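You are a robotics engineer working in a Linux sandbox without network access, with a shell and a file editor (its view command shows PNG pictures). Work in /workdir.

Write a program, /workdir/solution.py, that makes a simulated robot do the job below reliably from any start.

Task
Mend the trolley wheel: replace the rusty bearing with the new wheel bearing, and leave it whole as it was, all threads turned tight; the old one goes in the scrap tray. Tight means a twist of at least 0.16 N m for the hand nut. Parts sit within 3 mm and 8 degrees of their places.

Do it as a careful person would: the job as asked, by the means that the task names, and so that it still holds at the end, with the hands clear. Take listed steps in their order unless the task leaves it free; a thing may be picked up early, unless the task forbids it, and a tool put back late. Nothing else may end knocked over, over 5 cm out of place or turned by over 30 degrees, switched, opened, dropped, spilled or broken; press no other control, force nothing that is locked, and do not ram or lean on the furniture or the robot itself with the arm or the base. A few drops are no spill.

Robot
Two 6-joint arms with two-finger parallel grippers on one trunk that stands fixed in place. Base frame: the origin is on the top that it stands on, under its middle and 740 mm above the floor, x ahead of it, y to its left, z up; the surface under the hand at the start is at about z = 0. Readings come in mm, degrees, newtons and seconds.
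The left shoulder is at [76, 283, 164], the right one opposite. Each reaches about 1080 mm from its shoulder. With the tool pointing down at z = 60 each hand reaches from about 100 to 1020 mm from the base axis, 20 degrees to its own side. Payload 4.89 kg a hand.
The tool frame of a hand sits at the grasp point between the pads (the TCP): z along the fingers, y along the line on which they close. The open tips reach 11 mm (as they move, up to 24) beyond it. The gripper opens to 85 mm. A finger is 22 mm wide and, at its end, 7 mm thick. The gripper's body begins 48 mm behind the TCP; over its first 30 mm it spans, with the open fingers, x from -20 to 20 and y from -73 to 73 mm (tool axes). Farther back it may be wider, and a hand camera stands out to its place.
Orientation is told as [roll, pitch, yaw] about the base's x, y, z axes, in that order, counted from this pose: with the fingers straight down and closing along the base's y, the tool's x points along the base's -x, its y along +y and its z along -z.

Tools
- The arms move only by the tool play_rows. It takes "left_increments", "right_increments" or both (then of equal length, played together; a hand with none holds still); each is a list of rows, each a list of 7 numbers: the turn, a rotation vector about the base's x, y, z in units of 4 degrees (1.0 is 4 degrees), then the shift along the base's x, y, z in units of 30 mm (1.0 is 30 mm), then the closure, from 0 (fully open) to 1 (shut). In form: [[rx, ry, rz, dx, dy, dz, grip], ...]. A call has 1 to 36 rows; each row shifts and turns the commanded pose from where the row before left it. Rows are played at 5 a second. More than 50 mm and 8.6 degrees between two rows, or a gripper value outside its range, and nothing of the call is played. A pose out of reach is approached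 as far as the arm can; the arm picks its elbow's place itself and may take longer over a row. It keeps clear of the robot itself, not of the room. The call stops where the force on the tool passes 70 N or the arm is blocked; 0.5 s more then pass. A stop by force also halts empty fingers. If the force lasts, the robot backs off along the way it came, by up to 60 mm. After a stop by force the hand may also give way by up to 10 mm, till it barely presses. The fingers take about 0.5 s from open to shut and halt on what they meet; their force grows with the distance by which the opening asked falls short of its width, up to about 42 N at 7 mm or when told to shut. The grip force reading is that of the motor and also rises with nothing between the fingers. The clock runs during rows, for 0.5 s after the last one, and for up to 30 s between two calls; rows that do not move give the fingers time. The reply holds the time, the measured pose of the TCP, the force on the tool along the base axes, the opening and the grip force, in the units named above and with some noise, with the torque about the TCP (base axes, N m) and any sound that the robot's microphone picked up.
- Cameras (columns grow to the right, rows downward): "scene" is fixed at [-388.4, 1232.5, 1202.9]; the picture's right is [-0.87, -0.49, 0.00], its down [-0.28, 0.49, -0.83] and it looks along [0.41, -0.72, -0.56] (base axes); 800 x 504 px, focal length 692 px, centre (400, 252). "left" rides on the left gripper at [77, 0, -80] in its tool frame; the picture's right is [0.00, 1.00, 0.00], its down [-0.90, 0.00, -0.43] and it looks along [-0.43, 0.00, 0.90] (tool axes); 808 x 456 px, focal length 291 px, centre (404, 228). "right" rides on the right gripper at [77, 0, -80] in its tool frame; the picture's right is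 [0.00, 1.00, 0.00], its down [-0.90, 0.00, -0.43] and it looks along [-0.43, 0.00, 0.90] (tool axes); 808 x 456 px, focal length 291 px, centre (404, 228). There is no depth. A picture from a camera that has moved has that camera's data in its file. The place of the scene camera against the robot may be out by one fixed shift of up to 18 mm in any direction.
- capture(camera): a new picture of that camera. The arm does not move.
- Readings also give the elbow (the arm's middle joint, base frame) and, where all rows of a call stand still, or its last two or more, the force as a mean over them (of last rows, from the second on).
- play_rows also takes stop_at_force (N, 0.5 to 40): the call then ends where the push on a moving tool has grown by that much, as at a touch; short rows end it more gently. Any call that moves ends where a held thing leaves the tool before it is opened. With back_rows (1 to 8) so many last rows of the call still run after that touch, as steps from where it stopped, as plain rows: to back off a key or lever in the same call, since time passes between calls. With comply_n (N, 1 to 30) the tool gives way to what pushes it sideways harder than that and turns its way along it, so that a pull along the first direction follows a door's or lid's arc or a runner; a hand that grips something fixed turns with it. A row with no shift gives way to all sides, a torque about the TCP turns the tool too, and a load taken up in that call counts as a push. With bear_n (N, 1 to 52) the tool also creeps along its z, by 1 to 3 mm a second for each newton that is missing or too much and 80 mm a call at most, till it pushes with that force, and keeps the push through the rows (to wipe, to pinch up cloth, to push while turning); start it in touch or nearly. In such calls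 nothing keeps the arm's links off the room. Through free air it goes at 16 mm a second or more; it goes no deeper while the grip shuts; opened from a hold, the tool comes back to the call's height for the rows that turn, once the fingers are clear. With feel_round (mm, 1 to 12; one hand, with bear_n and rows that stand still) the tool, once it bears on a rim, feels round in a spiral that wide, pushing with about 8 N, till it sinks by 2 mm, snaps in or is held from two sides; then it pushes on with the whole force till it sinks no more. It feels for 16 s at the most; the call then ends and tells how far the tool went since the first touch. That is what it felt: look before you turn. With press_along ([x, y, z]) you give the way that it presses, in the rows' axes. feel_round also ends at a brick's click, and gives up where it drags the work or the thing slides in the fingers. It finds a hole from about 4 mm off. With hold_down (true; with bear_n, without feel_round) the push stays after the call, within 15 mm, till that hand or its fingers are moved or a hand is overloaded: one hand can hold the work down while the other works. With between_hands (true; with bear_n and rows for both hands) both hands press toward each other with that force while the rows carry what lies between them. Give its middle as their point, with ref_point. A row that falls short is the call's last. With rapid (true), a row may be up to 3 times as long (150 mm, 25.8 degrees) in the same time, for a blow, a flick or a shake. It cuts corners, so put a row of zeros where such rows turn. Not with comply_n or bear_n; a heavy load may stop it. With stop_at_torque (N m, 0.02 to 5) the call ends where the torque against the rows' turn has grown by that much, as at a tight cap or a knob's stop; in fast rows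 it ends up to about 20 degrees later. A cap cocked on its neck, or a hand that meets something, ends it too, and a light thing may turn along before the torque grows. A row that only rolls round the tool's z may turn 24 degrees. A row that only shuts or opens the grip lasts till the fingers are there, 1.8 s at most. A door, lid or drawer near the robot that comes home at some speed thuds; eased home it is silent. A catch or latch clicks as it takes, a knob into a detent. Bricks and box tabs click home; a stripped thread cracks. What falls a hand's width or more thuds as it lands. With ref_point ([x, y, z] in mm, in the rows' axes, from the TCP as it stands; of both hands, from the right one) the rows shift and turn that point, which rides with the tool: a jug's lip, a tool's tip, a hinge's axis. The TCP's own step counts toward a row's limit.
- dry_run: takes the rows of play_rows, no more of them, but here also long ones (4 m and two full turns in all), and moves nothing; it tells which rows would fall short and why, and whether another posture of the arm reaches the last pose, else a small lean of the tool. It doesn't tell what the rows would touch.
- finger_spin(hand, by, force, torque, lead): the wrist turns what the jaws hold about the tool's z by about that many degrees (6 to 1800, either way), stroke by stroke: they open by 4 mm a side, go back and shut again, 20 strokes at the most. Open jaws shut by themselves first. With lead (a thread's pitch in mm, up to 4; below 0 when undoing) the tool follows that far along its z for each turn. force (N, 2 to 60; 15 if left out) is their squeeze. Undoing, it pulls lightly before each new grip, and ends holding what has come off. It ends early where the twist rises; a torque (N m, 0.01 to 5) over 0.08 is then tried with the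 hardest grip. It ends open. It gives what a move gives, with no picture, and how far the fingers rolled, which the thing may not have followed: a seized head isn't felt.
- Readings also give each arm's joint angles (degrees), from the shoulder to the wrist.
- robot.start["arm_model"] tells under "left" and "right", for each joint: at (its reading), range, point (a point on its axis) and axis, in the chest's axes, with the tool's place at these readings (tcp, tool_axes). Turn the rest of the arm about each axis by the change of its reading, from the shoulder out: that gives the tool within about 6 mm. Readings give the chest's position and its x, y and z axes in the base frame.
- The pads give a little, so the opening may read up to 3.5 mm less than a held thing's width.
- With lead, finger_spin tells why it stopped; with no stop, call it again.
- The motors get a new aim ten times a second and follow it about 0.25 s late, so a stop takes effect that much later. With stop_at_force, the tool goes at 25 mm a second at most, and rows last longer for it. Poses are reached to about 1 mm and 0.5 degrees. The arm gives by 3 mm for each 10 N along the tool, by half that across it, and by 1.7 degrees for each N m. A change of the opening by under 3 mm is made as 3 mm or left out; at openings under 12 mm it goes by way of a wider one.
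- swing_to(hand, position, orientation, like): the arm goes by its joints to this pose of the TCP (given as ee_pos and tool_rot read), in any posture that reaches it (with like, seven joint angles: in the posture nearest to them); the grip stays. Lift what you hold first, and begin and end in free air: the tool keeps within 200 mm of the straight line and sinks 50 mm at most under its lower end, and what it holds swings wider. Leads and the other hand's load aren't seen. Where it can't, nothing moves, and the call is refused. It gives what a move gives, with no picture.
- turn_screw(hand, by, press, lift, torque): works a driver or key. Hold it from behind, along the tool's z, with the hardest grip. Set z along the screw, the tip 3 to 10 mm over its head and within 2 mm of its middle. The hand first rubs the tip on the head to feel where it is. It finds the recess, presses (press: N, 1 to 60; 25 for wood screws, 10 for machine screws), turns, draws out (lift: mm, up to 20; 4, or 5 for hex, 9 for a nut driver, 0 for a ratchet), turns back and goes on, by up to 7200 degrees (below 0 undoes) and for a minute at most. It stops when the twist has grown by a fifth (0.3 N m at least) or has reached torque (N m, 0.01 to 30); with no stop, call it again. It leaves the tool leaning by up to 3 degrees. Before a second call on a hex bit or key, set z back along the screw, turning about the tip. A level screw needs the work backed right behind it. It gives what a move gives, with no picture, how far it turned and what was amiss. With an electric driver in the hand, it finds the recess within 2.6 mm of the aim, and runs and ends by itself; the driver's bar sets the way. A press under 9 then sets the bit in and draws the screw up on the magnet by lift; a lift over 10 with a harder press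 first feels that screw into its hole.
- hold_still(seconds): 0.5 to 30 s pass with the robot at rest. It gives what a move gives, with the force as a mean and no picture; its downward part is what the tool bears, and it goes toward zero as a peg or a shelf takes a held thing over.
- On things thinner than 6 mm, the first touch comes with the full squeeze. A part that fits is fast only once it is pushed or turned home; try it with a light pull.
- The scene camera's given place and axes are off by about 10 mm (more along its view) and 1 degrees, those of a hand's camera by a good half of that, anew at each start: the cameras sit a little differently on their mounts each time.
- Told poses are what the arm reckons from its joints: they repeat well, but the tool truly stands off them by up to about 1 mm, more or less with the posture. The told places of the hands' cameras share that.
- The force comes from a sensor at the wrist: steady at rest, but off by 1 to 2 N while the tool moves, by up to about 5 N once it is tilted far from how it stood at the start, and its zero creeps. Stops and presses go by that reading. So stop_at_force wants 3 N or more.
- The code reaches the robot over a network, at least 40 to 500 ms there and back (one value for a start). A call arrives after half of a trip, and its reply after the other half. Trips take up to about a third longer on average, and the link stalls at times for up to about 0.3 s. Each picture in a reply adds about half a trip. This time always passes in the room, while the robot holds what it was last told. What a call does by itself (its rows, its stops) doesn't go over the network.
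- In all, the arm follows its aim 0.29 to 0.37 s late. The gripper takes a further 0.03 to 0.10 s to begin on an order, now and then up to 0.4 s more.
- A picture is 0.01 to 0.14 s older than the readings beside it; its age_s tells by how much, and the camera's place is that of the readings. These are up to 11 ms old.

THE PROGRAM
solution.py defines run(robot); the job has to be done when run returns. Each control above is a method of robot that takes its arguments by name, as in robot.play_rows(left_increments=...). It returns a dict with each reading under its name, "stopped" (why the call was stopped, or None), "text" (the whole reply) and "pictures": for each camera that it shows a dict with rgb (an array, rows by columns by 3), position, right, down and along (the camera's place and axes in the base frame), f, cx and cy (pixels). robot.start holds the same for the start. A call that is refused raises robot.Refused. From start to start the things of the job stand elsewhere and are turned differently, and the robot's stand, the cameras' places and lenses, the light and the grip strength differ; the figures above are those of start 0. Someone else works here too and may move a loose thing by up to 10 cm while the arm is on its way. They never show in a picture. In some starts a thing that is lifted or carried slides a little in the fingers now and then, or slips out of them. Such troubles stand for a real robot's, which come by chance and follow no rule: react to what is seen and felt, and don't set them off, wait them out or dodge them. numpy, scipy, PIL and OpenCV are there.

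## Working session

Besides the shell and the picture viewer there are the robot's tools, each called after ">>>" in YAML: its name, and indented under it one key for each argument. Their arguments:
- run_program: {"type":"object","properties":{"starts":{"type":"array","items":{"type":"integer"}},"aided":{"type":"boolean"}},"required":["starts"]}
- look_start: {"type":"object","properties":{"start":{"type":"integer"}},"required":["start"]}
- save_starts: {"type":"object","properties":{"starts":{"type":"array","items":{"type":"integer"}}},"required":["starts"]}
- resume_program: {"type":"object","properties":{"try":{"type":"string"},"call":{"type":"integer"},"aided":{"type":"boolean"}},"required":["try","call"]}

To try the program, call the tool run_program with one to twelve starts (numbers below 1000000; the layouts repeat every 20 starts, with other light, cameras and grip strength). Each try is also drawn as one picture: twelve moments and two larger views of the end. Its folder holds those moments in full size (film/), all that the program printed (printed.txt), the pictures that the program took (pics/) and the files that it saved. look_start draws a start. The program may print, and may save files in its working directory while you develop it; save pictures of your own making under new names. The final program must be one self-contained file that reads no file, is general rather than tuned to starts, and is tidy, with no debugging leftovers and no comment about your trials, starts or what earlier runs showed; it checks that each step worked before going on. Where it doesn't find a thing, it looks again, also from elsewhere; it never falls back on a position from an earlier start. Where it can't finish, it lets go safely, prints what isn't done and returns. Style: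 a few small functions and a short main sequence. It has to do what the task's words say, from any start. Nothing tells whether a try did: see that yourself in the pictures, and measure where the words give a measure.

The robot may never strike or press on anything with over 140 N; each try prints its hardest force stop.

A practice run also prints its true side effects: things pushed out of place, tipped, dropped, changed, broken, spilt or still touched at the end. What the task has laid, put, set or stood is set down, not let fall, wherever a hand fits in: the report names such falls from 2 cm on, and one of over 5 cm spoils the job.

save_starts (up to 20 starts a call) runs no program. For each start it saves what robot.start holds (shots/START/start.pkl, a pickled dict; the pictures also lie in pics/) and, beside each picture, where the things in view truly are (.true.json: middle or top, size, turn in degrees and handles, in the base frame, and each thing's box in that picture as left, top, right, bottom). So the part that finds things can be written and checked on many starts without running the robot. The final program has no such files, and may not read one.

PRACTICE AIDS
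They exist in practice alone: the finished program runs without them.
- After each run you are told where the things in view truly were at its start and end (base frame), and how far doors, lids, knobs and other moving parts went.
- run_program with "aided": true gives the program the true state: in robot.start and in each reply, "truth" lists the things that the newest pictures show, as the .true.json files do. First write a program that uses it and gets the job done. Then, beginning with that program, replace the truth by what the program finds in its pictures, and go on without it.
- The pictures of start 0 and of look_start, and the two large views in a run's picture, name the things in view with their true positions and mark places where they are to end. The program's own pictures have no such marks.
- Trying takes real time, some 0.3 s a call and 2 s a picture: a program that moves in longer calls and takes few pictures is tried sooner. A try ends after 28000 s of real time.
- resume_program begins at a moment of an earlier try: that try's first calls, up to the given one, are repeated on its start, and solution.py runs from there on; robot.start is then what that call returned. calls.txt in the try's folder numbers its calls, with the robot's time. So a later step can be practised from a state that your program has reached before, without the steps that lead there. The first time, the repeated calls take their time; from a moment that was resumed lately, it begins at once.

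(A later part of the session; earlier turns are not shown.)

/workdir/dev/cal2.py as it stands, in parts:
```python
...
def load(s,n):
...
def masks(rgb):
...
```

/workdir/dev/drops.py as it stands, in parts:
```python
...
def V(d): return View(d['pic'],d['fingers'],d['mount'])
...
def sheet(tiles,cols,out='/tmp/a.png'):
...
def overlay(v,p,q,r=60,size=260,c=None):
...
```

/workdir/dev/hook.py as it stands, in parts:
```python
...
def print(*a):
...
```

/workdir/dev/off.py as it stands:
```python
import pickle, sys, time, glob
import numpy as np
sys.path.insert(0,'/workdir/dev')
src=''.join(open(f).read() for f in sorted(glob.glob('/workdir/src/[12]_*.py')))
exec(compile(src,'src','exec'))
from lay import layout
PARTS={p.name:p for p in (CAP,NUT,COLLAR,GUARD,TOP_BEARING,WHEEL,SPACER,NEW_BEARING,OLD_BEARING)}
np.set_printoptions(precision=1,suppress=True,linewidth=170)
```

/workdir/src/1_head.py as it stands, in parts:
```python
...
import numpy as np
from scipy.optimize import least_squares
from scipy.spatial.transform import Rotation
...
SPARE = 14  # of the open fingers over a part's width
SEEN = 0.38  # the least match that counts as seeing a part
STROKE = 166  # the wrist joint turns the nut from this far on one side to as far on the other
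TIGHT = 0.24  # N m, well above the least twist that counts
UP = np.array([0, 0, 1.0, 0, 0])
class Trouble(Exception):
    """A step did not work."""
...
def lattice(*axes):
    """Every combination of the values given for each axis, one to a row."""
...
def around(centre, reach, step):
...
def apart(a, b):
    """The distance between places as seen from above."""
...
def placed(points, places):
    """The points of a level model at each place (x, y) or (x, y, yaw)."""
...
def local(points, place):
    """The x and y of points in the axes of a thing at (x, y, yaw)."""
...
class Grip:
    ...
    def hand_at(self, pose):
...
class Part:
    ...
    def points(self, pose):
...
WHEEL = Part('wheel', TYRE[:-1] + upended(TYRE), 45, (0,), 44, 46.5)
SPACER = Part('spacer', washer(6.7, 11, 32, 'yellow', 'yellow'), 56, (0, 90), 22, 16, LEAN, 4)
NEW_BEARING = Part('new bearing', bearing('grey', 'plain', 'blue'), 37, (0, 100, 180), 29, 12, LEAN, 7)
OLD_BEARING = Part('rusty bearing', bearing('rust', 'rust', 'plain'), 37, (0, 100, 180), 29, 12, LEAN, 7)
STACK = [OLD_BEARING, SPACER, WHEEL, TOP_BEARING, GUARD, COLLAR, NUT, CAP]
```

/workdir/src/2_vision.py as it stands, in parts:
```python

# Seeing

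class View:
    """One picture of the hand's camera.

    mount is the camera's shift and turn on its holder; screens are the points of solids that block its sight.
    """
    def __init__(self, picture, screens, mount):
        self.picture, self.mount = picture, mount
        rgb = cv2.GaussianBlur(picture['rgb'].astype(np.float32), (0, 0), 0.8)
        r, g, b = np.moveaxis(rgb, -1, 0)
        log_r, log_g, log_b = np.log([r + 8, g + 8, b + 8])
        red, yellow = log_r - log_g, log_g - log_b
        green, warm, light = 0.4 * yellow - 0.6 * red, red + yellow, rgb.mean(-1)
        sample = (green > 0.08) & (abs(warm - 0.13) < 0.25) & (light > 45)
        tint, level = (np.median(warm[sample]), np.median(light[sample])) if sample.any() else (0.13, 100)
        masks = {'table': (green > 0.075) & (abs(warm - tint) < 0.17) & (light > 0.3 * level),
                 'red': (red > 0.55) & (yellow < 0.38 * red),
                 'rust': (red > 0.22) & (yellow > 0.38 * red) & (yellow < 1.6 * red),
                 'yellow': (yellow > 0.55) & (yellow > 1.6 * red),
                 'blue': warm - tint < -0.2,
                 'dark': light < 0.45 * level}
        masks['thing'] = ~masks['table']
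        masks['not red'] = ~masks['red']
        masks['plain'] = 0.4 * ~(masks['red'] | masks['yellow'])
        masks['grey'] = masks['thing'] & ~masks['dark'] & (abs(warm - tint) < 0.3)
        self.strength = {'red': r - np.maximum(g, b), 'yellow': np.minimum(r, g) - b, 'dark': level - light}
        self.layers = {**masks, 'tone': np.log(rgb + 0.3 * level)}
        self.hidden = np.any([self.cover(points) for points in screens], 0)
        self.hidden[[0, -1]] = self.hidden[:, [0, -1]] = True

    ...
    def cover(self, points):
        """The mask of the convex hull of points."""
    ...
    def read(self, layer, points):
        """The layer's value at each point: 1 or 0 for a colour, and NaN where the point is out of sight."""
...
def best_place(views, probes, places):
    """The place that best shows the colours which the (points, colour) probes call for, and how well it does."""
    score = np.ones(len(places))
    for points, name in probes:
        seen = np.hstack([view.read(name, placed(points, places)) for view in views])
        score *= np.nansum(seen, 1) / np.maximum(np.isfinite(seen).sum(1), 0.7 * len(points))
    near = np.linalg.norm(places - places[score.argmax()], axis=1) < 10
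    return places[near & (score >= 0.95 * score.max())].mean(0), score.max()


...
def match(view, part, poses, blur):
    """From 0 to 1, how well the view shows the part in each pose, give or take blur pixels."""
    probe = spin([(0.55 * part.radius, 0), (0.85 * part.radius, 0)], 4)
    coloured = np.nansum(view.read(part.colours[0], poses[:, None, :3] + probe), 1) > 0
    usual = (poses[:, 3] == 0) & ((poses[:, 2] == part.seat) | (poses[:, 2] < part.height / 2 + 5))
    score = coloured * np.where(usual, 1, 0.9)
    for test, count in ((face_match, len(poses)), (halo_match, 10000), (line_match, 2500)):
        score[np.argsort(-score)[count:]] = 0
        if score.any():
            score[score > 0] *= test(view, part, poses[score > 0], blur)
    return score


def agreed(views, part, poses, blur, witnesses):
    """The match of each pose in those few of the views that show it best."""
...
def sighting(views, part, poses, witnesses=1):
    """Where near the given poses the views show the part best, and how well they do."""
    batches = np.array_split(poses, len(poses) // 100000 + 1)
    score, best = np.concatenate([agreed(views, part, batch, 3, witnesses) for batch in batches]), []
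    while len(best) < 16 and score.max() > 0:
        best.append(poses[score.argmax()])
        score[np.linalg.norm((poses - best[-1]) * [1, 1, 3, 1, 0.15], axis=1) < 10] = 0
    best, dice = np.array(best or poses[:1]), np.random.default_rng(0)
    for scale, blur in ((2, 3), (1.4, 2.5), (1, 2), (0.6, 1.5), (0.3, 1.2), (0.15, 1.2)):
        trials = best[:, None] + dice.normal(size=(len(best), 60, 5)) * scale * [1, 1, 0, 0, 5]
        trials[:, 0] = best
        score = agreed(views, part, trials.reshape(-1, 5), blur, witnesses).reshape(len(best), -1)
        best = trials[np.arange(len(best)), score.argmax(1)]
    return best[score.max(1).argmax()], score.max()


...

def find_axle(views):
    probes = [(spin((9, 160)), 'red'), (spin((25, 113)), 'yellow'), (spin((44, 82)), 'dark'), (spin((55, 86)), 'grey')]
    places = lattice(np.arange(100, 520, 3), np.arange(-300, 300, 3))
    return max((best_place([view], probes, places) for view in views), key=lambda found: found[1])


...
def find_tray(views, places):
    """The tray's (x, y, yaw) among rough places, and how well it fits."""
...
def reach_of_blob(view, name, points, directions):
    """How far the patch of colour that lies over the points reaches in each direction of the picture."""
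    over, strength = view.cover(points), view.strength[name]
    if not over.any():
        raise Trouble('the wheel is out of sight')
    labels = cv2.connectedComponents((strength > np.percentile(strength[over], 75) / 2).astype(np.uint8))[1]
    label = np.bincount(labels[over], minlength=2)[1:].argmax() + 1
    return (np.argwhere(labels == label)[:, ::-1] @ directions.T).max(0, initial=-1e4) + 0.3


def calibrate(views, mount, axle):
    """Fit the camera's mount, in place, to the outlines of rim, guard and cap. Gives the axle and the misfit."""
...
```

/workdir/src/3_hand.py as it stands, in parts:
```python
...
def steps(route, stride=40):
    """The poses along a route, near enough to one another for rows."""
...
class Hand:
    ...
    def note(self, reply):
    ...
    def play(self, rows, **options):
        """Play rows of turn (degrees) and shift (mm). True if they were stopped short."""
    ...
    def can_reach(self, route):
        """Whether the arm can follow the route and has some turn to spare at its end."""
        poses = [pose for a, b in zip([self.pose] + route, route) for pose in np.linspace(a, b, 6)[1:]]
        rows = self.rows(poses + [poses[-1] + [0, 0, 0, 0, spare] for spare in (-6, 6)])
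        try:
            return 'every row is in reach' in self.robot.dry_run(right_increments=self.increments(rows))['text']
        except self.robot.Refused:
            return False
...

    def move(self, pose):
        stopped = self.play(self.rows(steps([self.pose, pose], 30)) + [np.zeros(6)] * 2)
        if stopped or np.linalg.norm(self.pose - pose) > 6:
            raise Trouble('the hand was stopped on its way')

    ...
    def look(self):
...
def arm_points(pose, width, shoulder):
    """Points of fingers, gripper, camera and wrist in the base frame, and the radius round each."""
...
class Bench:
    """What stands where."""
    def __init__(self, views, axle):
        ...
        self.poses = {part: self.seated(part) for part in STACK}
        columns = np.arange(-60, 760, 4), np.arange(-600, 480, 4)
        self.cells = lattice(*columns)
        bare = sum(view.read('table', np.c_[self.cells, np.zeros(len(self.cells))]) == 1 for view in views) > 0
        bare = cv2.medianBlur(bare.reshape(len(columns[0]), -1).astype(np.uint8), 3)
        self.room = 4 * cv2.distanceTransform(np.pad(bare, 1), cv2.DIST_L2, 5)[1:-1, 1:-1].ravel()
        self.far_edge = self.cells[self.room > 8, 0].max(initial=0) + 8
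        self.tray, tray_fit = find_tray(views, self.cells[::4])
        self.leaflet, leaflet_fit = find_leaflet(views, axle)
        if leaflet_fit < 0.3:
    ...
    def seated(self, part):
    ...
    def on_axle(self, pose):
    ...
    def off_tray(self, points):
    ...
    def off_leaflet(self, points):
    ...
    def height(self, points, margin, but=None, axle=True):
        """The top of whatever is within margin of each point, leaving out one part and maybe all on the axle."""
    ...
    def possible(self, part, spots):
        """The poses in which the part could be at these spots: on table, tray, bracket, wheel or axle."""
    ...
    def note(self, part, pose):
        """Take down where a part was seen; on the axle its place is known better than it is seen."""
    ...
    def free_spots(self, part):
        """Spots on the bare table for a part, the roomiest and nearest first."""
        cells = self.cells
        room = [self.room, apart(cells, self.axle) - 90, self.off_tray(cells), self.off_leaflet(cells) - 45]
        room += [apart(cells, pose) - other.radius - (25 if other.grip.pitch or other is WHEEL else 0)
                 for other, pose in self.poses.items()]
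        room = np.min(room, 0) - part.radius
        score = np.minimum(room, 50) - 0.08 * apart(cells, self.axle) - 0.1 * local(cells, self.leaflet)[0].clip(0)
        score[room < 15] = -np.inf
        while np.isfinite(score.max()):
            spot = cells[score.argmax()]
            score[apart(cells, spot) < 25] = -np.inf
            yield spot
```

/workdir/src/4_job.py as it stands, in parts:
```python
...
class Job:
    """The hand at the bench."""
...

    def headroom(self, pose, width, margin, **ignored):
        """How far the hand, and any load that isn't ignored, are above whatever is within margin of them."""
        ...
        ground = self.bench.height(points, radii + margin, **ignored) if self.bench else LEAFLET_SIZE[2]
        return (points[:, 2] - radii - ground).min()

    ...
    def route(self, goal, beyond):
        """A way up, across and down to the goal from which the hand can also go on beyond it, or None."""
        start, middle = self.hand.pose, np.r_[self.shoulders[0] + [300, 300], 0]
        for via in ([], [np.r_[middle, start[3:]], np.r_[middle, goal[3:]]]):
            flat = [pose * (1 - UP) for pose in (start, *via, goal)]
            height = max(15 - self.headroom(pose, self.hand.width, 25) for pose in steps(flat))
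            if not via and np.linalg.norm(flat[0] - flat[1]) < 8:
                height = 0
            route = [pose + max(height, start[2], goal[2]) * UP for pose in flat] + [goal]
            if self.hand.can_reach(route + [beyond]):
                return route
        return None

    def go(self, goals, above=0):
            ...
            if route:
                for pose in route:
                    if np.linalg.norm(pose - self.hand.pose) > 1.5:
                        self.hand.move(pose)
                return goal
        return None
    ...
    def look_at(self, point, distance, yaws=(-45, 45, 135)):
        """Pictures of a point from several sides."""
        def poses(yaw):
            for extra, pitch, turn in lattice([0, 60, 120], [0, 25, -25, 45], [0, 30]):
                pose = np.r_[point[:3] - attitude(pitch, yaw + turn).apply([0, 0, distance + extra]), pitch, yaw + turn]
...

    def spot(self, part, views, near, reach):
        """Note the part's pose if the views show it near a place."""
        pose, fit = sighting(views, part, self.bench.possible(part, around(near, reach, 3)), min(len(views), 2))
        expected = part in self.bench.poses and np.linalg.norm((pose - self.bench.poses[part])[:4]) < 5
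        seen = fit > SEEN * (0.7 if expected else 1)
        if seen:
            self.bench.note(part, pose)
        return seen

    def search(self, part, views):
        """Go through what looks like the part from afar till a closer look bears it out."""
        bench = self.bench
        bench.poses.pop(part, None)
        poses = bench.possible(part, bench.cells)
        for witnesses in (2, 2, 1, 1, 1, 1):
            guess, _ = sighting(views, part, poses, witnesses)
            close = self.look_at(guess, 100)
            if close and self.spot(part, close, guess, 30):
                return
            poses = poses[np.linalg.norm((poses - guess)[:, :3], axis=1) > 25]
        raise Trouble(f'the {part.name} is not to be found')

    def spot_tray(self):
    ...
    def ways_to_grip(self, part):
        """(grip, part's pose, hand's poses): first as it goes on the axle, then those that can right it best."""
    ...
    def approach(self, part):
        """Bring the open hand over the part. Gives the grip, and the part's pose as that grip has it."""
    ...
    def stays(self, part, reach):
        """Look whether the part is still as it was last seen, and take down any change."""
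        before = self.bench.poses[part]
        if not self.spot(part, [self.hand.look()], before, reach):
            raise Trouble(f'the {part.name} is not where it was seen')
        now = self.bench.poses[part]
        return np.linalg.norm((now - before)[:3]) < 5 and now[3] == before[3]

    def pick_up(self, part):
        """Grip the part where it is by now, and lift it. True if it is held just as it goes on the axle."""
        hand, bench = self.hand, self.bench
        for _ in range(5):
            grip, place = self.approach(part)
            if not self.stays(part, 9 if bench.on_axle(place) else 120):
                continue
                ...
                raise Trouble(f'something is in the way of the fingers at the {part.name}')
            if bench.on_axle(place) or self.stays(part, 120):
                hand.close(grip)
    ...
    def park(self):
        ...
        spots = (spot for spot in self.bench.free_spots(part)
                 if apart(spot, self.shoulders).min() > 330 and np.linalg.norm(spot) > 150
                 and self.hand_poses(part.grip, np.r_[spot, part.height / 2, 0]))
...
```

```bash
cd /workdir && ls runs/022_start16/v02[89]*.pkl runs/022_start16/v03[01]*.pkl; cat > /tmp/t1.py <<'E'
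exec(open('/workdir/dev/drops.py').read())
tiles=[]
for f in sorted(glob.glob('runs/022_start16/v02[89]*.pkl')+glob.glob('runs/022_start16/v03[01]*.pkl'))[:9]:
    d=pickle.load(open(f,'rb')); v=V(d); q=np.array((303.5,-17.7,46.5,0,0),float)
    im=v.picture['rgb'].copy(); im[v.hidden]//=2
    tiles+= [overlay(v,OLD_BEARING,q,70,300)]
    print(d['pose'],[round(float(t(v,OLD_BEARING,q[None],1.2)[0]),2) for t in (face_match,halo_match,line_match)], sighting([v],OLD_BEARING,q[None]))
sheet(tiles,3)
E
python3 /tmp/t1.py
```

```text
runs/022_start16/v0281.pkl
runs/022_start16/v0286.pkl
runs/022_start16/v0291.pkl
runs/022_start16/v0296.pkl
runs/022_start16/v0301.pkl
runs/022_start16/v0306.pkl
runs/022_start16/v0310.pkl
runs/022_start16/v0313.pkl
runs/022_start16/v0316.pkl
[333.4 -47.1 137.3  24.9 -44.9] [0.52, 1.0, 0.44] (array([303.8, -17.4,  46.5,   0. ,  18.6]), np.float64(0.27356724184970127))
[333.1  12.6 137.   24.8  44.9] [0.55, 1.0, 0.44] (array([303.5, -17.2,  46.5,   0. ,  -4.3]), np.float64(0.2631745655432872))
[272.5  12.1 137.8  24.9 135.2] [0.6, 1.0, 0.4] (array([302.9, -16.9,  46.5,   0. ,  -0.5]), np.float64(0.26996276290800664))
[328.5 -44.2 173.1  25.  -45.2] [0.65, 1.0, 0.49] (array([303. , -17.7,  46.5,   0. ,   5.8]), np.float64(0.32570408617341895))
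[329.4  14.7 173.9  25.1  45. ] [0.68, 1.0, 0.5] (array([303. , -17.5,  46.5,   0. ,   3.3]), np.float64(0.3503495371361277))
[268.5  14.5 173.   24.8 134.7] [0.68, 1.0, 0.43] (array([303.4, -16.9,  46.5,   0. ,   5.8]), np.float64(0.3220806510731348))
[301.2 -17.3 226.2   0.2 -45.1] [0.75, 1.0, 0.49] (array([303.1, -16.8,  46.5,   0. ,  18.8]), np.float64(0.4390189517203445))
[302.6 -18.  226.    0.   45.3] [0.73, 1.0, 0.51] (array([302.7, -17.6,  46.5,   0. , -11.8]), np.float64(0.4341153578683636))
[302.4 -16.6 226.3   0.1 135. ] [0.78, 1.0, 0.54] (array([303.9, -17.9,  46.5,   0. ,   9.3]), np.float64(0.43223612689850616))
```

View /tmp/a.png

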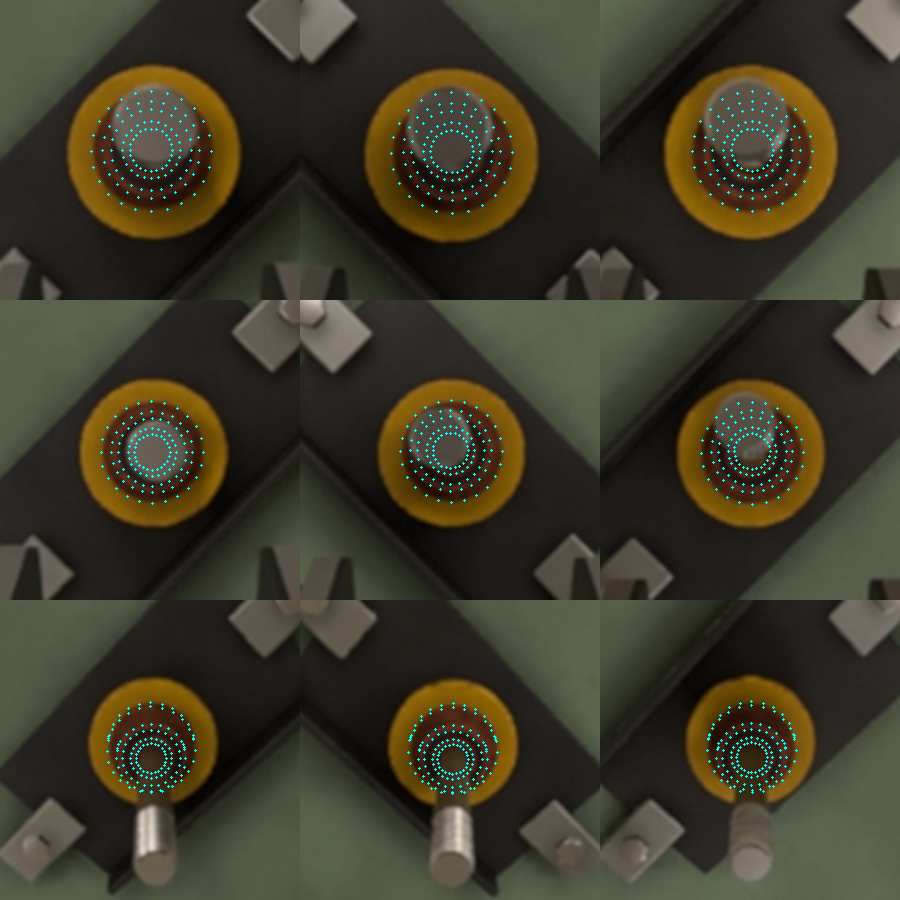

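```bash
cd /workdir && cat > dev/fake.py <<'E'
import pickle, sys, time, glob, re, types
import numpy as np
src=''.join(open(f).read() for f in sorted(glob.glob('/workdir/src/[1234]_*.py')))
exec(compile(src,'src','exec'))
PARTS={p.name:p for p in STACK+[NEW_BEARING]}
np.set_printoptions(precision=1,suppress=True,linewidth=170)
def V(d): return View(d['pic'],d['fingers'],d['mount'])
def fake(run,call):
    job=Job.__new__(Job); job.hand=types.SimpleNamespace(grip=None,width=85); job.shoulders=np.array([[60,-420.],[60,420.]])
    b=Bench.__new__(Bench); b.__dict__.update(pickle.load(open(run+'/bench.pkl','rb'))); b.poses={p:b.seated(p) for p in STACK}
    for l in open(run+'/log.txt'):
        m=re.match(r'\s+see (\d+) (.*?) \[(.*?)\] fit (\S+)',l)
        if m and int(m[1])<=call and float(m[4])>0.3: b.note(PARTS[m[2]],np.array(m[3].split(),float))
    job.bench=b; return job
E
cat > /tmp/t5.py <<'E'
exec(open('/workdir/dev/fake.py').read())
job=fake('runs/022_start7',252)
for p,q in job.bench.poses.items(): print(p.name,q)
print(job.bench.tray, job.bench.bracket)
for g,side,poses in job.ways_to_grip(SPACER):
    print(g.pitch,side,poses)
    for yaw in side[4]%360+np.array([-360,0]):
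        pose=g.hand_at(np.r_[side[:4],yaw]); pts,rad=arm_points(pose,36,job.shoulders[0]); h=pts[:,2]-rad-job.bench.height(pts,rad+2,but=SPACER); print('    ',pose,h.min().round(1),pts[h.argmin()],rad[h.argmin()])
E
python3 /tmp/t5.py; python3 - <<'E'
import pickle
s=pickle.load(open('/workdir/shots/0/start.pkl','rb'))
print([s['arm_model'][k]['point'][0] for k in ('right','left')])
E
```

```text
rusty bearing [ 251.7 -193.5   13.5    0.    20.5]
spacer [190.2 -50.4  11.   90.  111. ]
wheel [ 512.  -272.8   27.     0.   -11.5]
upper bearing [ 156.1 -104.2    9.5    0.     6.7]
thread guard [ 371.6 -300.2    5.5    0.   -17.3]
axle collar [ 364.2 -207.3    4.5    0.    -5.7]
hand nut [267.3 -67.6   7.5   0.  -21.4]
hub cap [160.4 -40.   10.2   0.    4.2]
new bearing [253.8  81.8  46.5   0.    0. ]
[ 250.5 -189.6   84.9] [253.8  81.8   0. ]
-110.0 [190.2 -50.4  11.   90.  111. ] []
     [ 192.1  -55.3   28.   -20.  -249. ] -9.9 [165.5 -45.9  10.1] 0
     [192.1 -55.3  28.  -20.  111. ] -9.9 [165.5 -45.9  10.1] 0
70.0 [190.2 -50.4  11.  -90.  291. ] []
     [188.3 -45.5  28.  -20.  -69. ] -12.8 [170.7 -49.7   2.5] 0
     [188.3 -45.5  28.  -20.  291. ] -12.8 [170.7 -49.7   2.5] 0
-123.0 [190.2 -50.4  11.   90.  111. ] []
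     [ 193.2  -58.1   27.8  -33.  -249. ] -5.6 [165.3 -45.5  14.4] 0
     [193.2 -58.1  27.8 -33.  111. ] -5.6 [165.3 -45.5  14.4] 0
57.0 [190.2 -50.4  11.  -90.  291. ] []
     [187.2 -42.7  27.8 -33.  -69. ] -10.1 [168.4 -53.5   2.4] 0
     [187.2 -42.7  27.8 -33.  291. ] -10.1 [168.4 -53.5   2.4] 0
-50.0 [190.2 -50.4  11.   90.  111. ] []
     [ 186.7  -41.3   27.1   40.  -249. ] -3.9 [163.4 -44.7  16.1] 0
     [186.7 -41.3  27.1  40.  111. ] -3.9 [163.4 -44.7  16.1] 0
130.0 [190.2 -50.4  11.  -90.  291. ] []
     [193.7 -59.5  27.1  40.  -69. ] -3.5 [165.3 -45.5  16.5] 0
     [193.7 -59.5  27.1  40.  291. ] -3.5 [165.3 -45.5  16.5] 0
-130.0 [190.2 -50.4  11.   90.  111. ] []
     [ 193.7  -59.5   27.1  -40.  -249. ] -8.2 [ 221.5 -173.7   33.8] 12
     [193.7 -59.5  27.1 -40.  111. ] -8.2 [ 221.5 -173.7   33.8] 12
50.0 [190.2 -50.4  11.  -90.  291. ] []
     [186.7 -41.3  27.1 -40.  -69. ] -3.9 [158.7 -46.5  16.1] 0
     [186.7 -41.3  27.1 -40.  291. ] -3.9 [158.7 -46.5  16.1] 0
-33.0 [190.2 -50.4  11.   90.  111. ] []
     [ 185.6  -38.5   23.9   57.  -249. ] -8.1 [163.5 -45.1  11.9] 0
     [185.6 -38.5  23.9  57.  111. ] -8.1 [163.5 -45.1  11.9] 0
147.0 [190.2 -50.4  11.  -90.  291. ] []
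     [194.8 -62.3  23.9  57.  -69. ] -4.0 [167.8 -51.9  11.3] 0
     [194.8 -62.3  23.9  57.  291. ] -4.0 [167.8 -51.9  11.3] 0
-20.0 [190.2 -50.4  11.   90.  111. ] []
     [ 185.1  -37.    20.1   70.  -249. ] -13.3 [215.5  97.  193.7] 50
     [185.1 -37.   20.1  70.  111. ] -13.3 [215.5  97.  193.7] 50
160.0 [190.2 -50.4  11.  -90.  291. ] []
     [195.3 -63.8  20.1  70.  -69. ] -20.0 [ 196.  -163.1   22. ] 12
     [195.3 -63.8  20.1  70.  291. ] -20.0 [ 196.  -163.1   22. ] 12
-90.0 [190.2 -50.4  11.   90.  111. ] []
     [ 190.2  -50.4   26.2    0.  -249. ] -14.9 [169.5 -46.6   3.1] 0
     [190.2 -50.4  26.2   0.  111. ] -14.9 [169.5 -46.6   3.1] 0
90.0 [190.2 -50.4  11.  -90.  291. ] []
     [190.2 -50.4  26.2   0.  -69. ] -14.9 [169.5 -46.6   3.1] 0
     [190.2 -50.4  26.2   0.  291. ] -14.9 [169.5 -46.6   3.1] 0
-70.0 [190.2 -50.4  11.   90.  111. ] []
     [ 188.3  -45.5   28.    20.  -249. ] -12.8 [170.7 -49.7   2.5] 0
     [188.3 -45.5  28.   20.  111. ] -12.8 [170.7 -49.7   2.5] 0
110.0 [190.2 -50.4  11.  -90.  291. ] []
     [192.1 -55.3  28.   20.  -69. ] -9.9 [165.5 -45.9  10.1] 0
     [192.1 -55.3  28.   20.  291. ] -9.9 [165.5 -45.9  10.1] 0
[[60.0, -420.0, 0.0], [60.0, 420.0, 0.0]]
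```

```bash
cd /workdir && python3 - <<'E'
def sub(p, pairs):
    s=open(p).read()
    for a,b in pairs:
        assert s.count(a)==1,(p,a,s.count(a))
        s=s.replace(a,b)
    open(p,'w').write(s)
sub('src/1_head.py',[
("SEEN = 0.38  # the least match that counts as seeing a part\n","SEEN, FAINT = 0.38, 0.26  # the least match that counts as seeing a part: anywhere, and where it is expected\n"),
("from scipy.optimize","from scipy.ndimage import maximum_filter1d\nfrom scipy.optimize"),
])
sub('src/2_vision.py',[
("masks['plain'] = 0.4 * ~(masks['red'] | masks['yellow'])","masks['plain'] = np.float32(0.4) * ~(masks['red'] | masks['yellow'])"),
("((face_match, len(poses)), (halo_match, 10000), (line_match, 2500))","((halo_match, len(poses)), (face_match, 3000), (line_match, 1000))"),
("len(poses) // 100000 + 1","len(poses) // 10000 + 1"),
("""def find_axle(views):""","""def bare_table(views):
    \"\"\"For each of the cells, how far the views show bare table all round it.\"\"\"
    bare = sum(view.read('table', np.pad(CELLS, ((0, 0), (0, 1)))) == 1 for view in views) > 0
    bare = cv2.medianBlur(bare.reshape(len(set(CELLS[:, 0])), -1).astype(np.uint8), 3)
    return 4 * cv2.distanceTransform(np.pad(bare, 1), cv2.DIST_L2, 5)[1:-1, 1:-1].ravel()


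def find_axle(views):"""),
("""# Seeing

""","""# Seeing

CELLS = lattice(np.arange(-60, 760, 4), np.arange(-600, 480, 4))


"""),
])
sub('src/3_hand.py',[
("""        columns = np.arange(-60, 760, 4), np.arange(-600, 480, 4)
        self.cells = lattice(*columns)
        bare = sum(view.read('table', np.c_[self.cells, np.zeros(len(self.cells))]) == 1 for view in views) > 0
        bare = cv2.medianBlur(bare.reshape(len(columns[0]), -1).astype(np.uint8), 3)
        self.room = 4 * cv2.distanceTransform(np.pad(bare, 1), cv2.DIST_L2, 5)[1:-1, 1:-1].ravel()
        self.far_edge = self.cells[self.room > 8, 0].max(initial=0) + 8
        self.tray, tray_fit = find_tray(views, self.cells[::4])
""","""        self.room = bare_table(views)
        self.far_edge = CELLS[self.room > 8, 0].max(initial=0) + 8
        self.tray, tray_fit = find_tray(views, CELLS[self.room == 0][::2])
"""),
("""        cells = self.cells
        room = [self.room, apart(cells, self.axle) - 90, self.off_tray(cells), self.off_leaflet(cells) - 45]
        room += [apart(cells, pose) - other.radius - (25 if other.grip.pitch or other is WHEEL else 0)
                 for other, pose in self.poses.items()]
        room = np.min(room, 0) - part.radius
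        score = np.minimum(room, 50) - 0.08 * apart(cells, self.axle) - 0.1 * local(cells, self.leaflet)[0].clip(0)
        score[room < 15] = -np.inf
        while np.isfinite(score.max()):
            spot = cells[score.argmax()]
            score[apart(cells, spot) < 25] = -np.inf
""","""        room = [self.room, apart(CELLS, self.axle) - 90, self.off_tray(CELLS), self.off_leaflet(CELLS) - 45]
        room += [apart(CELLS, pose) - other.radius - (25 if other.grip.pitch or other is WHEEL else 0)
                 for other, pose in self.poses.items()]
        room = np.min(room, 0) - part.radius
        score = np.minimum(room, 55) - 0.04 * apart(CELLS, self.axle) - 0.1 * local(CELLS, self.leaflet)[0].clip(0)
        score[room < 15] = -np.inf
        while np.isfinite(score.max()):
            spot = CELLS[score.argmax()]
            score[apart(CELLS, spot) < 25] = -np.inf
"""),
("""        poses = [pose for a, b in zip([self.pose] + route, route) for pose in np.linspace(a, b, 6)[1:]]
        rows = self.rows(poses + [poses[-1] + [0, 0, 0, 0, spare] for spare in (-6, 6)])
""","""        poses = steps([self.pose, *route])
        rows = self.rows(poses[::len(poses) // 32 + 1] + [poses[-1] + [0, 0, 0, 0, spare] for spare in (-6, 6)])
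"""),
("""    def move(self, pose):
        stopped = self.play(self.rows(steps([self.pose, pose], 30)) + [np.zeros(6)] * 2)
        if stopped or np.linalg.norm(self.pose - pose) > 6:
""","""    def move(self, *route):
        stopped = self.play(self.rows(steps([self.pose, *route], 32)) + [np.zeros(6)] * 2)
        if stopped or np.linalg.norm(self.pose - route[-1]) > 6:
"""),
])
sub('src/4_job.py',[
("""    def headroom(self, pose, width, margin, **ignored):""","""    def headroom(self, pose, width, margin, floor=0, **ignored):"""),
("""        return (points[:, 2] - radii - ground).min()""","""        return (points[:, 2] - radii - np.maximum(ground, floor)).min()"""),
("""        \"\"\"A way up, across and down to the goal from which the hand can also go on beyond it, or None.\"\"\"
        start, middle = self.hand.pose, np.r_[self.shoulders[0] + [300, 300], 0]
        for via in ([], [np.r_[middle, start[3:]], np.r_[middle, goal[3:]]]):
            flat = [pose * (1 - UP) for pose in (start, *via, goal)]
            height = max(15 - self.headroom(pose, self.hand.width, 25) for pose in steps(flat))
            if not via and np.linalg.norm(flat[0] - flat[1]) < 8:
                height = 0
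            route = [pose + max(height, start[2], goal[2]) * UP for pose in flat] + [goal]
            if self.hand.can_reach(route + [beyond]):
                return route
        return None
""","""        \"\"\"The legs up, across and down to the goal, if the hand can get there and beyond. Loads are carried low.\"\"\"
        hand, start, middle = self.hand, self.hand.pose, np.r_[self.shoulders[0] + [300, 300], 0]
        for via in ([], [np.r_[middle, start[3:]], np.r_[middle, goal[3:]]]):
            flat = np.array(steps([pose * (1 - UP) for pose in (start, start, *via, goal)], 30))
            height = maximum_filter1d([15 - self.headroom(pose, hand.width, 25, WHEEL.height) for pose in flat], 3)
            height = np.minimum(np.maximum.accumulate(height), np.maximum.accumulate(height[::-1])[::-1])
            if np.linalg.norm(flat - flat[0], axis=1).max() < 8:
                height[:] = max(start[2], goal[2])
            height = np.maximum(height, 0 if hand.grip else np.linspace(start[2], goal[2], len(flat)))
            across = flat + height[:, None] * UP
            if hand.can_reach([*across, goal, beyond]):
                return across[:1], across[1:], [goal]
        return None
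"""),
("""                for pose in route:
                    if np.linalg.norm(pose - self.hand.pose) > 1.5:
                        self.hand.move(pose)
""","""                for leg in route:
                    if np.linalg.norm(leg[-1] - self.hand.pose) > 1.5:
                        self.hand.move(*leg)
"""),
("for extra, pitch, turn in lattice([0, 60, 120], [0, 25, -25, 45], [0, 30]):","for pitch, extra, turn in lattice([0, -25, 25, 45], [0, 50, 100], [0, 30]):"),
("""    def spot(self, part, views, near, reach):
        \"\"\"Note the part's pose if the views show it near a place.\"\"\"
        pose, fit = sighting(views, part, self.bench.possible(part, around(near, reach, 3)), min(len(views), 2))
        expected = part in self.bench.poses and np.linalg.norm((pose - self.bench.poses[part])[:4]) < 5
        seen = fit > SEEN * (0.7 if expected else 1)
        if seen:
            self.bench.note(part, pose)
        return seen

""",""),
("""        bench = self.bench
        bench.poses.pop(part, None)
        poses = bench.possible(part, bench.cells)
        for witnesses in (2, 2, 1, 1, 1, 1):
            guess, _ = sighting(views, part, poses, witnesses)
            close = self.look_at(guess, 100)
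            if close and self.spot(part, close, guess, 30):
                return
            poses = poses[np.linalg.norm((poses - guess)[:, :3], axis=1) > 25]
        raise Trouble(f'the {part.name} is not to be found')
""","""        bench, found, best = self.bench, None, FAINT
        bench.poses.pop(part, None)
        poses = bench.possible(part, CELLS[(bare_table(views) < 10) | (apart(CELLS, bench.axle) < WHEEL.radius)])
        for witnesses in (2, 2, 1, 1, 1, 1):
            guess, _ = sighting(views, part, poses, witnesses)
            pose, fit = sighting(self.look_at(guess, 100), part, bench.possible(part, around(guess, 30, 3)), 2)
            if fit > best:
                found, best = pose, fit
            if best > SEEN:
                break
            poses = poses[np.linalg.norm((poses - guess)[:, :3], axis=1) > 25]
        if found is None:
            raise Trouble(f'the {part.name} is not to be found')
        bench.note(part, found)
"""),
("""        before = self.bench.poses[part]
        if not self.spot(part, [self.hand.look()], before, reach):
            raise Trouble(f'the {part.name} is not where it was seen')
        now = self.bench.poses[part]
        return np.linalg.norm((now - before)[:3]) < 5 and now[3] == before[3]
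""","""        before = self.bench.poses[part]
        pose, fit = sighting([self.hand.look()], part, self.bench.possible(part, around(before, reach, 3)))
        self.bench.note(part, pose)
        same = np.linalg.norm((self.bench.poses[part] - before)[:4]) < 5
        if fit < (FAINT if same else SEEN):
            raise Trouble(f'the {part.name} is not where it was seen')
        return same

    def between_fingers(self, part):
        pose, fit = sighting([self.hand.look()], part, self.bench.poses[part][None])
        return fit > FAINT and apart(pose, self.bench.poses[part]) < 5
"""),
("""        for _ in range(5):
            grip, place = self.approach(part)""","""        for attempt in range(6):
            grip, place = self.approach(part)"""),
("if bench.on_axle(place) or self.stays(part, 120):","if bench.on_axle(place) or attempt > 2 or self.between_fingers(part):"),
("if apart(spot, self.shoulders).min() > 330 and np.linalg.norm(spot) > 150","if apart(spot, self.shoulders).min() > 330 and apart(spot, self.shoulders[0]) < 760 and np.linalg.norm(spot) > 150"),
])
sub('src/2_vision.py',[
("""    batches = np.array_split""","""    if not views or not len(poses):
        return np.zeros(5), 0
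    batches = np.array_split"""),
])
E
cat > /tmp/t6.py <<'E'
exec(open('/workdir/dev/fake.py').read())
import resource
for run in sorted(glob.glob('runs/022_start*')):
    fs=sorted(glob.glob(run+'/v*.pkl'))[:10]; D=[pickle.load(open(f,'rb')) for f in fs]
    t0=time.process_time()
    mount=np.zeros(6); views=[View(d['pic'],d['fingers'],mount) for d in D]
    axle,fit=find_axle(views[:4]); axle,mis=calibrate(views[4:],mount,axle); b=Bench(views,axle); t1=time.process_time()
    poses=b.possible(NEW_BEARING, CELLS[(bare_table(views) < 10) | (apart(CELLS, b.axle) < WHEEL.radius)])
    q,s=sighting(views,NEW_BEARING,poses,2)
    print(run[5:],axle,b.tray,q,'%.2f'%s,len(poses),'%.1fs %.1fs'%(t1-t0,time.process_time()-t1),resource.getrusage(0).ru_maxrss//1000,'MB')
E
python3 /tmp/t6.py
```

```text
022_start0 [254.4  81.7] [ 282.7 -178.4   26.4] [110.7  22.    9.5   0.   -2.3] 0.70 159268 2.3s 16.6s 356 MB
022_start10 [254.1  81.9] [ 199.7 -174.   102. ] [341.3 114.7   9.5   0.  -31.8] 0.67 178688 2.2s 18.5s 452 MB
022_start11 [354.1  32.1] [ 511.7 -160.2   82.9] [ 173.1 -121.4    9.5    0.   -12.5] 0.73 148818 2.0s 15.0s 463 MB
022_start14 [254.5  82.6] [ 205.9 -112.3   92.4] [  68.4 -112.4    9.5    0.    21.2] 0.51 184132 2.0s 19.5s 465 MB
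022_start15 [253.7  31.9] [ 145.1 -107.8   24. ] [ 169.6 -231.1    9.5    0.     0.9] 0.71 155626 2.1s 17.6s 491 MB
022_start16 [303.9 -17.5] [ 449.5 -258.8   65. ] [ 199.  -222.8    9.5    0.   -15.7] 0.76 126938 2.0s 15.5s 491 MB
022_start17 [253.6  81.2] [312.9 -64.6  13.8] [ 192.4 -184.1    9.5    0.    -3.1] 0.78 167444 2.0s 18.1s 493 MB
022_start18 [353.8 -17.7] [ 412.9 -293.3   64.8] [ 299.5 -264.     9.5    0.     1.9] 0.67 144928 2.0s 17.7s 493 MB
022_start19 [253.5  82.4] [ 201.6 -220.6  104.4] [266.  -91.9   9.5   0.  -19.9] 0.77 175346 2.3s 19.0s 494 MB
022_start6 [253.  -17.9] [ 363.5 -298.9   95.2] [  49.3 -164.2    9.5    0.     4.3] 0.54 132994 2.2s 16.8s 521 MB
022_start7 [253.8  81.8] [ 251.7 -188.3   85.1] [ 18.7 -91.7   9.5   0.    7.9] 0.53 164486 2.1s 18.1s 521 MB
022_start8 [354.4  81.7] [ 208.9 -195.1    1.5] [434.7 -50.8   9.5   0.  -12.2] 0.76 180166 2.1s 19.7s 522 MB
```

```bash
cd /workdir && cat > /tmp/t7.py <<'E'
exec(open('/workdir/dev/fake.py').read())
import resource, cProfile, pstats
mem=lambda t: print(t,resource.getrusage(0).ru_maxrss//1000,'MB')
mem('import')
run='runs/022_start14'
fs=sorted(glob.glob(run+'/v*.pkl'))[:10]; D=[pickle.load(open(f,'rb')) for f in fs]; mem('load')
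mount=np.zeros(6); views=[View(d['pic'],d['fingers'],mount) for d in D]; mem('views')
axle,fit=find_axle(views[:4]); mem('axle'); axle,mis=calibrate(views[4:],mount,axle); b=Bench(views,axle); mem('bench')
poses=b.possible(NEW_BEARING, CELLS[(bare_table(views) < 10) | (apart(CELLS, b.axle) < WHEEL.radius)]); mem('poses')
cProfile.run('sighting(views,NEW_BEARING,poses,2)','/tmp/p'); pstats.Stats('/tmp/p').sort_stats('cumtime').print_stats(16); mem('sight')
print(len(NEW_BEARING.faces),len(NEW_BEARING.lines),len(WHEEL.faces),len(WHEEL.lines))
E
python3 /tmp/t7.py | cut -c1-150
```

```text
import 95 MB
load 105 MB
views 273 MB
axle 331 MB
bench 351 MB
poses 351 MB
Sat Dec 26 00:01:53 2026    /tmp/p

         174352 function calls (174350 primitive calls) in 9.749 seconds

   Ordered by: cumulative time
   List reduced from 125 to 16 due to restriction <16>

   ncalls  tottime  percall  cumtime  percall filename:lineno(function)
        1    0.000    0.000    9.749    9.749 {built-in method builtins.exec}
        1    0.000    0.000    9.748    9.748 <string>:1(<module>)
        1    0.032    0.032    9.748    9.748 src:353(sighting)
       25    0.001    0.000    9.672    0.387 src:348(agreed)
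      250    0.176    0.001    9.661    0.039 src:335(match)
      201    1.842    0.009    6.245    0.031 src:321(line_match)
     1456    0.881    0.001    3.084    0.002 src:274(read)
      201    0.918    0.005    2.187    0.011 src:300(face_match)
     1456    1.865    0.001    1.913    0.001 src:263(pixels)
     2868    0.919    0.000    0.919    0.000 {method 'reduce' of 'numpy.ufunc' objects}
     1005    0.881    0.001    0.881    0.001 {built-in method numpy._core._multiarray_umath.c_einsum}
      402    0.013    0.000    0.515    0.001 src:293(share)
      201    0.073    0.000    0.448    0.002 src:311(halo_match)
      804    0.098    0.000    0.433    0.001 src:63(unit)


sight 351 MB
132 480 360 984
```

```bash
cd /workdir && cat > dev/sub.py <<'E'
def sub(p, pairs):
    p='/workdir/src/'+p; s=open(p).read()
    for a,b in pairs:
        assert s.count(a)==1,(p,a,s.count(a))
        s=s.replace(a,b)
    open(p,'w').write(s)
E
python3 - <<'E'
exec(open('dev/sub.py').read())
sub('2_vision.py',[
("masks['plain'] = np.float32(0.4) * ~","masks['plain'] = np.float16(0.4) * ~"),
("""        self.strength = {'red': r - np.maximum(g, b), 'yellow': np.minimum(r, g) - b, 'dark': level - light}
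        self.layers = {**masks, 'tone': np.log(rgb + 0.3 * level)}
""","""        self.level = level
        self.layers = {**masks, 'tone': np.log(rgb + 0.3 * level).astype(np.float16)}
"""),
("""        r, g, b = np.moveaxis(rgb, -1, 0)
        log_r, log_g, log_b = np.log([r + 8, g + 8, b + 8])
        red, yellow = log_r - log_g, log_g - log_b
""","""        red, yellow = np.moveaxis(-np.diff(np.log(rgb + 8)), -1, 0)
"""),
("""    over, strength = view.cover(points), view.strength[name]
""","""    r, g, b = np.moveaxis(cv2.GaussianBlur(view.picture['rgb'].astype(np.float32), (0, 0), 0.8), -1, 0)
    strength = {'red': r - np.maximum(g, b), 'yellow': np.minimum(r, g) - b, 'dark': view.level - (r + g + b) / 3}[name]
    over = view.cover(points)
"""),
("""    score = np.ones(len(places))
    for points, name in probes:
        seen = np.hstack([view.read(name, placed(points, places)) for view in views])
        score *= np.nansum(seen, 1) / np.maximum(np.isfinite(seen).sum(1), 0.7 * len(points))
""","""    score = np.ones(len(places))
    for batch in np.array_split(np.arange(len(places)), 8):
        for points, name in probes:
            seen = np.hstack([view.read(name, placed(points, places[batch])) for view in views])
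            score[batch] *= np.nansum(seen, 1) / np.maximum(np.isfinite(seen).sum(1), 0.7 * len(points))
"""),
("((halo_match, len(poses)), (face_match, 3000), (line_match, 1000))","((halo_match, len(poses)), (face_match, 3000), (line_match, 600))"),
("""    batches = np.array_split(poses, len(poses) // 10000 + 1)
    score, best = np.concatenate([agreed(views, part, batch, 3, witnesses) for batch in batches]), []
    while len(best) < 16""","""    score, best, batches = np.zeros(len(poses)), [], len(poses) // 20000 + 1
    for first in range(batches):
        score[first::batches] = agreed(views, part, poses[first::batches], 3, witnesses)
    while len(best) < 10"""),
])
E
python3 /tmp/t7.py | grep -E "MB|function calls"; python3 /tmp/t6.py;  python3 dev/t_drop.py 2 | cut -c1-200
```

```text
import 95 MB
load 105 MB
views 197 MB
axle 197 MB
bench 200 MB
poses 214 MB
         134546 function calls (134544 primitive calls) in 6.552 seconds
sight 219 MB
022_start0 [254.4  81.7] [ 282.7 -178.4   26.4] [110.9  21.8   9.5   0.    0.8] 0.70 159268 2.2s 11.4s 234 MB
022_start10 [254.1  81.9] [ 199.7 -174.   102. ] [341.  114.5   9.5   0.  -31.1] 0.67 178688 2.1s 12.9s 292 MB
022_start11 [354.1  32.1] [ 511.7 -160.2   82.9] [ 173.  -121.     9.5    0.   -10. ] 0.73 148818 2.1s 10.5s 294 MB
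022_start14 [254.5  82.6] [ 205.9 -112.3   92.4] [  68.3 -112.7    9.5    0.    22.8] 0.50 184132 2.0s 12.5s 297 MB
022_start15 [253.7  31.9] [ 145.1 -107.8   24. ] [ 169.6 -231.5    9.5    0.     4.2] 0.70 155626 2.1s 11.9s 297 MB
022_start16 [303.9 -17.5] [ 449.5 -258.8   65. ] [ 198.6 -223.1    9.5    0.   -13.1] 0.77 126938 2.0s 10.9s 297 MB
022_start17 [253.6  81.2] [312.9 -64.6  13.8] [ 192.6 -184.4    9.5    0.     1.3] 0.79 167444 2.1s 13.2s 297 MB
022_start18 [353.8 -17.7] [ 412.9 -293.3   64.8] [ 299.3 -265.5    9.5    0.   -11.7] 0.67 144928 2.0s 12.8s 297 MB
022_start19 [253.5  82.4] [ 201.6 -220.6  104.4] [265.5 -91.8   9.5   0.    4.1] 0.78 175346 2.2s 14.2s 312 MB
022_start6 [253.  -17.9] [ 363.5 -298.9   95.2] [  49.4 -164.     9.5    0.   -10. ] 0.53 132994 2.2s 10.4s 312 MB
022_start7 [253.8  81.8] [ 251.7 -188.3   85.1] [ 17.1 -91.3   9.5   0.  -12.3] 0.53 164486 2.2s 12.9s 312 MB
022_start8 [354.4  81.7] [ 208.9 -195.1    1.5] [434.9 -50.6   9.5   0.  -12.8] 0.76 180166 2.2s 14.6s 312 MB
15 hand nut      true [  13. -124.    8.] t  0 | far [-1. -0. -0.] t   0 0.70 (0.6s) false 0.60 t0 at [ -81. -264.    8.] | near [-0.4  0.1 -0.5] t   0 0.71 (0.7s)
15 axle collar   true [  2.   2. 155.] t 39 | far [-1. -0. -4.] t   0 0.53 (0.4s) false 0.29 t0 at [-2. 66.  4.]
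15 upper bearing true [-38.   8. 106.] t 18 | far [  6.  -1. -10.] t 180 0.41 (1.8s) false 0.19 t0 at [94. 57. 10.] | near [-1.1  0.8 -9.5] t   0 0.37 (1.4s)
15 wheel         true [ 137. -228.   27.] t  0 | far [-1.  1.  0.] t   0 0.61 (1.7s) false 0.12 t0 at [ 29. -57.  27.] | near [-0.8  0.1  0. ] t   0 0.55 (1.6s)
15 spacer        true [  2.   4. 164.] t 21 | far [ 0.  3. -4.] t   0 0.51 (0.6s) false 0.28 t90 at [-17.   8.  37.] | near [-1.7 -1.3  0. ] t  30 0.52 (0.5s)
15 rusty bearing true [ 166. -426.   10.] t180 | far [ 1.  0. -0.] t   0 0.65 (1.2s) false 0.18 t100 at [ 179. -410.   18.] | near [-0.3  0.4 -0.5] t 180 0.62 (1.2s)
16 hub cap       true [ -0.  -1. 157.] t  0 | far [ 1.  2. -1.] t   0 0.69 (0.6s) false 0.19 t0 at [10. 11. 97.]
16 hub cap       true [ -96. -116.   14.] t 90 | far [-1. -0. -0.] t  90 0.64 (0.7s) false 0.08 t180 at [ -83. -109.   10.] | near [-0.1  0.  -0.2] t  90 0.64 (0.8s)
16 hand nut      true [ -0.  -1. 146.] t  0 | far [ 0.  0. -2.] t   0 0.50 (0.7s) false 0.26 t0 at [165. -84.   8.]
16 hand nut      true [-198.   58.    8.] t  0 | far [-0.  1. -0.] t   0 0.85 (0.6s) false 0.18 t0 at [-34. -45.  34.] | near [-0.4  0.8 -0.5] t   0 0.72 (0.6s)
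16 axle collar   true [ -0.  -1. 123.] t  0 | far [ 0.  1. -0.] t   0 0.64 (0.5s) false 0.31 t0 at [ -1.  -8. 150.]
16 axle collar   true [-33. -41.  92.] t180 | far [-1.  1. -0.] t   0 0.39 (0.4s) false 0.31 t0 at [  1. -69.   4.] | near [-1.1  0.9 -0.5] t   0 0.45 (0.5s)
16 thread guard  true [ -0.  -1. 113.] t  0 | far [-1. -0. -0.] t   0 0.49 (0.6s) false 0.30 t30 at [ -4.  -3. 154.]
16 thread guard  true [-155.   98.    6.] t  0 | far [-1.  1. -0.] t   0 0.70 (0.7s) false 0.08 t180 at [-176.   74.    6.] | near [-0.1  1.  -0.5] t   0 0.71 (1.1s)
16 upper bearing true [-0. -1. 98.] t180 | far [-1.  1. -0.] t   0 0.60 (1.8s) false 0.28 t0 at [ -1.  -8. 130.]
16 upper bearing true [-115.   -4.   10.] t  0 | far [-0.  2. -0.] t 180 0.44 (2.0s) false 0.32 t0 at [-199.   59.   10.] | near [-0.3  1.1 -0.5] t 180 0.54 (1.8s)
16 wheel         true [-0. -1. 72.] t  0 | far [-0.  0.  0.] t   0 0.53 (1.6s) false 0.12 t0 at [  0.  -5. 148.]
16 wheel         true [  7. 211.  27.] t  0 | far [-1.  1.  0.] t   0 0.63 (1.8s) false 0.06 t0 at [ 8. 78. 27.] | near [-0.7  0.8  0. ] t   0 0.58 (2.3s)
16 spacer        true [-0. -1. 72.] t  0 | far [-143.  105.  -61.] t  90 0.47 (0.6s) false 0.47 t90 at [-143.  104.   11.]
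16 rusty bearing true [-0. -1. 47.] t  0 | far [-1.  1. -0.] t   0 0.20 (1.2s) false 0.13 t0 at [-7. -4. 78.]
16 rusty bearing true [  27. -159.   10.] t180 | far [ 0.  2. -0.] t   0 0.64 (1.7s) false 0.17 t100 at [ -93. -118.   18.] | near [-0.4  0.4 -0.5] t 180 0.62 (1.7s)
17 hub cap       true [ -40. -173.   10.] t  0 | far [ 0. -0.  0.] t   0 0.81 (1.4s) false 0.34 t90 at [  17. -198.   14.] | near [-0.2 -1.3  0.2] t   0 0.73 (0.9s)
18 hub cap       true [ -48. -167.   10.] t  0 | far [-0.  1.  0.] t   0 0.77 (1.3s) false 0.35 t90 at [  49. -215.   14.] | near [-0.4  0.1  0.2] t   0 0.69 (1.2s)
18 hand nut      true [-170.  -75.    8.] t  0 | far [-0.  0. -0.] t   0 0.75 (0.8s) false 0.23 t0 at [ -7. -80.   8.] | near [-0.1 -0.6 -0.5] t   0 0.75 (1.0s)
18 axle collar   true [-91. 122.   5.] t  0 | far [-1.  1. -0.] t   0 0.55 (0.4s) false 0.27 t0 at [ 1. 94.  4.] | near [-1.1 -0.3 -0.5] t   0 0.60 (0.5s)
18 thread guard  true [  -6. -234.    6.] t  0 | far [-1.  1. -0.] t 180 0.70 (0.6s) false 0.12 t0 at [ -38. -235.    6.] | near [-0.7  0.6 -0.5] t   0 0.72 (1.0s)
18 upper bearing true [-31. -33.  96.] t  0 | far [-138.  -42.  -86.] t   0 0.34 (2.0s) false 0.34 t0 at [-169.  -76.   10.] | near [0.3 0.2 0.5] t 180 0.50 (1.5s)
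19 hub cap       true [-110. -343.   14.] t 90 | far [11. 71. -0.] t  90 0.33 (1.3s) false 0.33 t90 at [-100. -272.   14.] | near [ 0.4 -0.3 -0.2] t  90 0.53 (0.5s)
19 hand nut      true [-154.  -97.    8.] t  0 | far [-0.  1. -0.] t   0 0.80 (0.8s) false 0.29 t0 at [  10. -174.    8.] | near [-0.4  0.6 -0.5] t   0 0.70 (0.4s)
19 axle collar   true [-149. -206.    5.] t180 | far [ 0.  1. -0.] t   0 0.63 (0.4s) false 0.31 t0 at [  1. -69.   4.] | near [ 0.   0.7 -0.5] t   0 0.64 (0.5s)
19 thread guard  true [  31. -266.    6.] t  0 | far [ 0.  1. -0.] t   0 0.74 (0.7s) false 0.12 t0 at [   3. -280.    6.] | near [ 0.3  0.2 -0.5] t   0 0.73 (1.2s)
19 upper bearing true [ -7. -35.  97.] t178 | far [  20. -139.  -88.] t 180 0.52 (2.1s) false 0.52 t180 at [  12. -174.   10.] | near [-1.1  0.3 -0.5] t   0 0.56 (1.5s)
20 hub cap       true [ -38. -166.   10.] t180 | far [1. 1. 0.] t   0 0.77 (1.4s) false 0.35 t90 at [ -33. -255.   14.] | near [-0.2  0.3  0.2] t 180 0.68 (1.0s)
20 hand nut      true [-174. -176.    8.] t  0 | far [-0.  0. -0.] t   0 0.82 (0.6s) false 0.33 t0 at [-144.  -61.    8.] | near [ 0.  -0.2 -0.5] t   0 0.76 (0.4s)
20 axle collar   true [ 13. -48.  92.] t  0 | far [-0. -1. -0.] t   0 0.55 (0.4s) false 0.26 t0 at [ -0. -93.   4.] | near [-0.4 -0.4 -0.5] t   0 0.49 (0.5s)
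```

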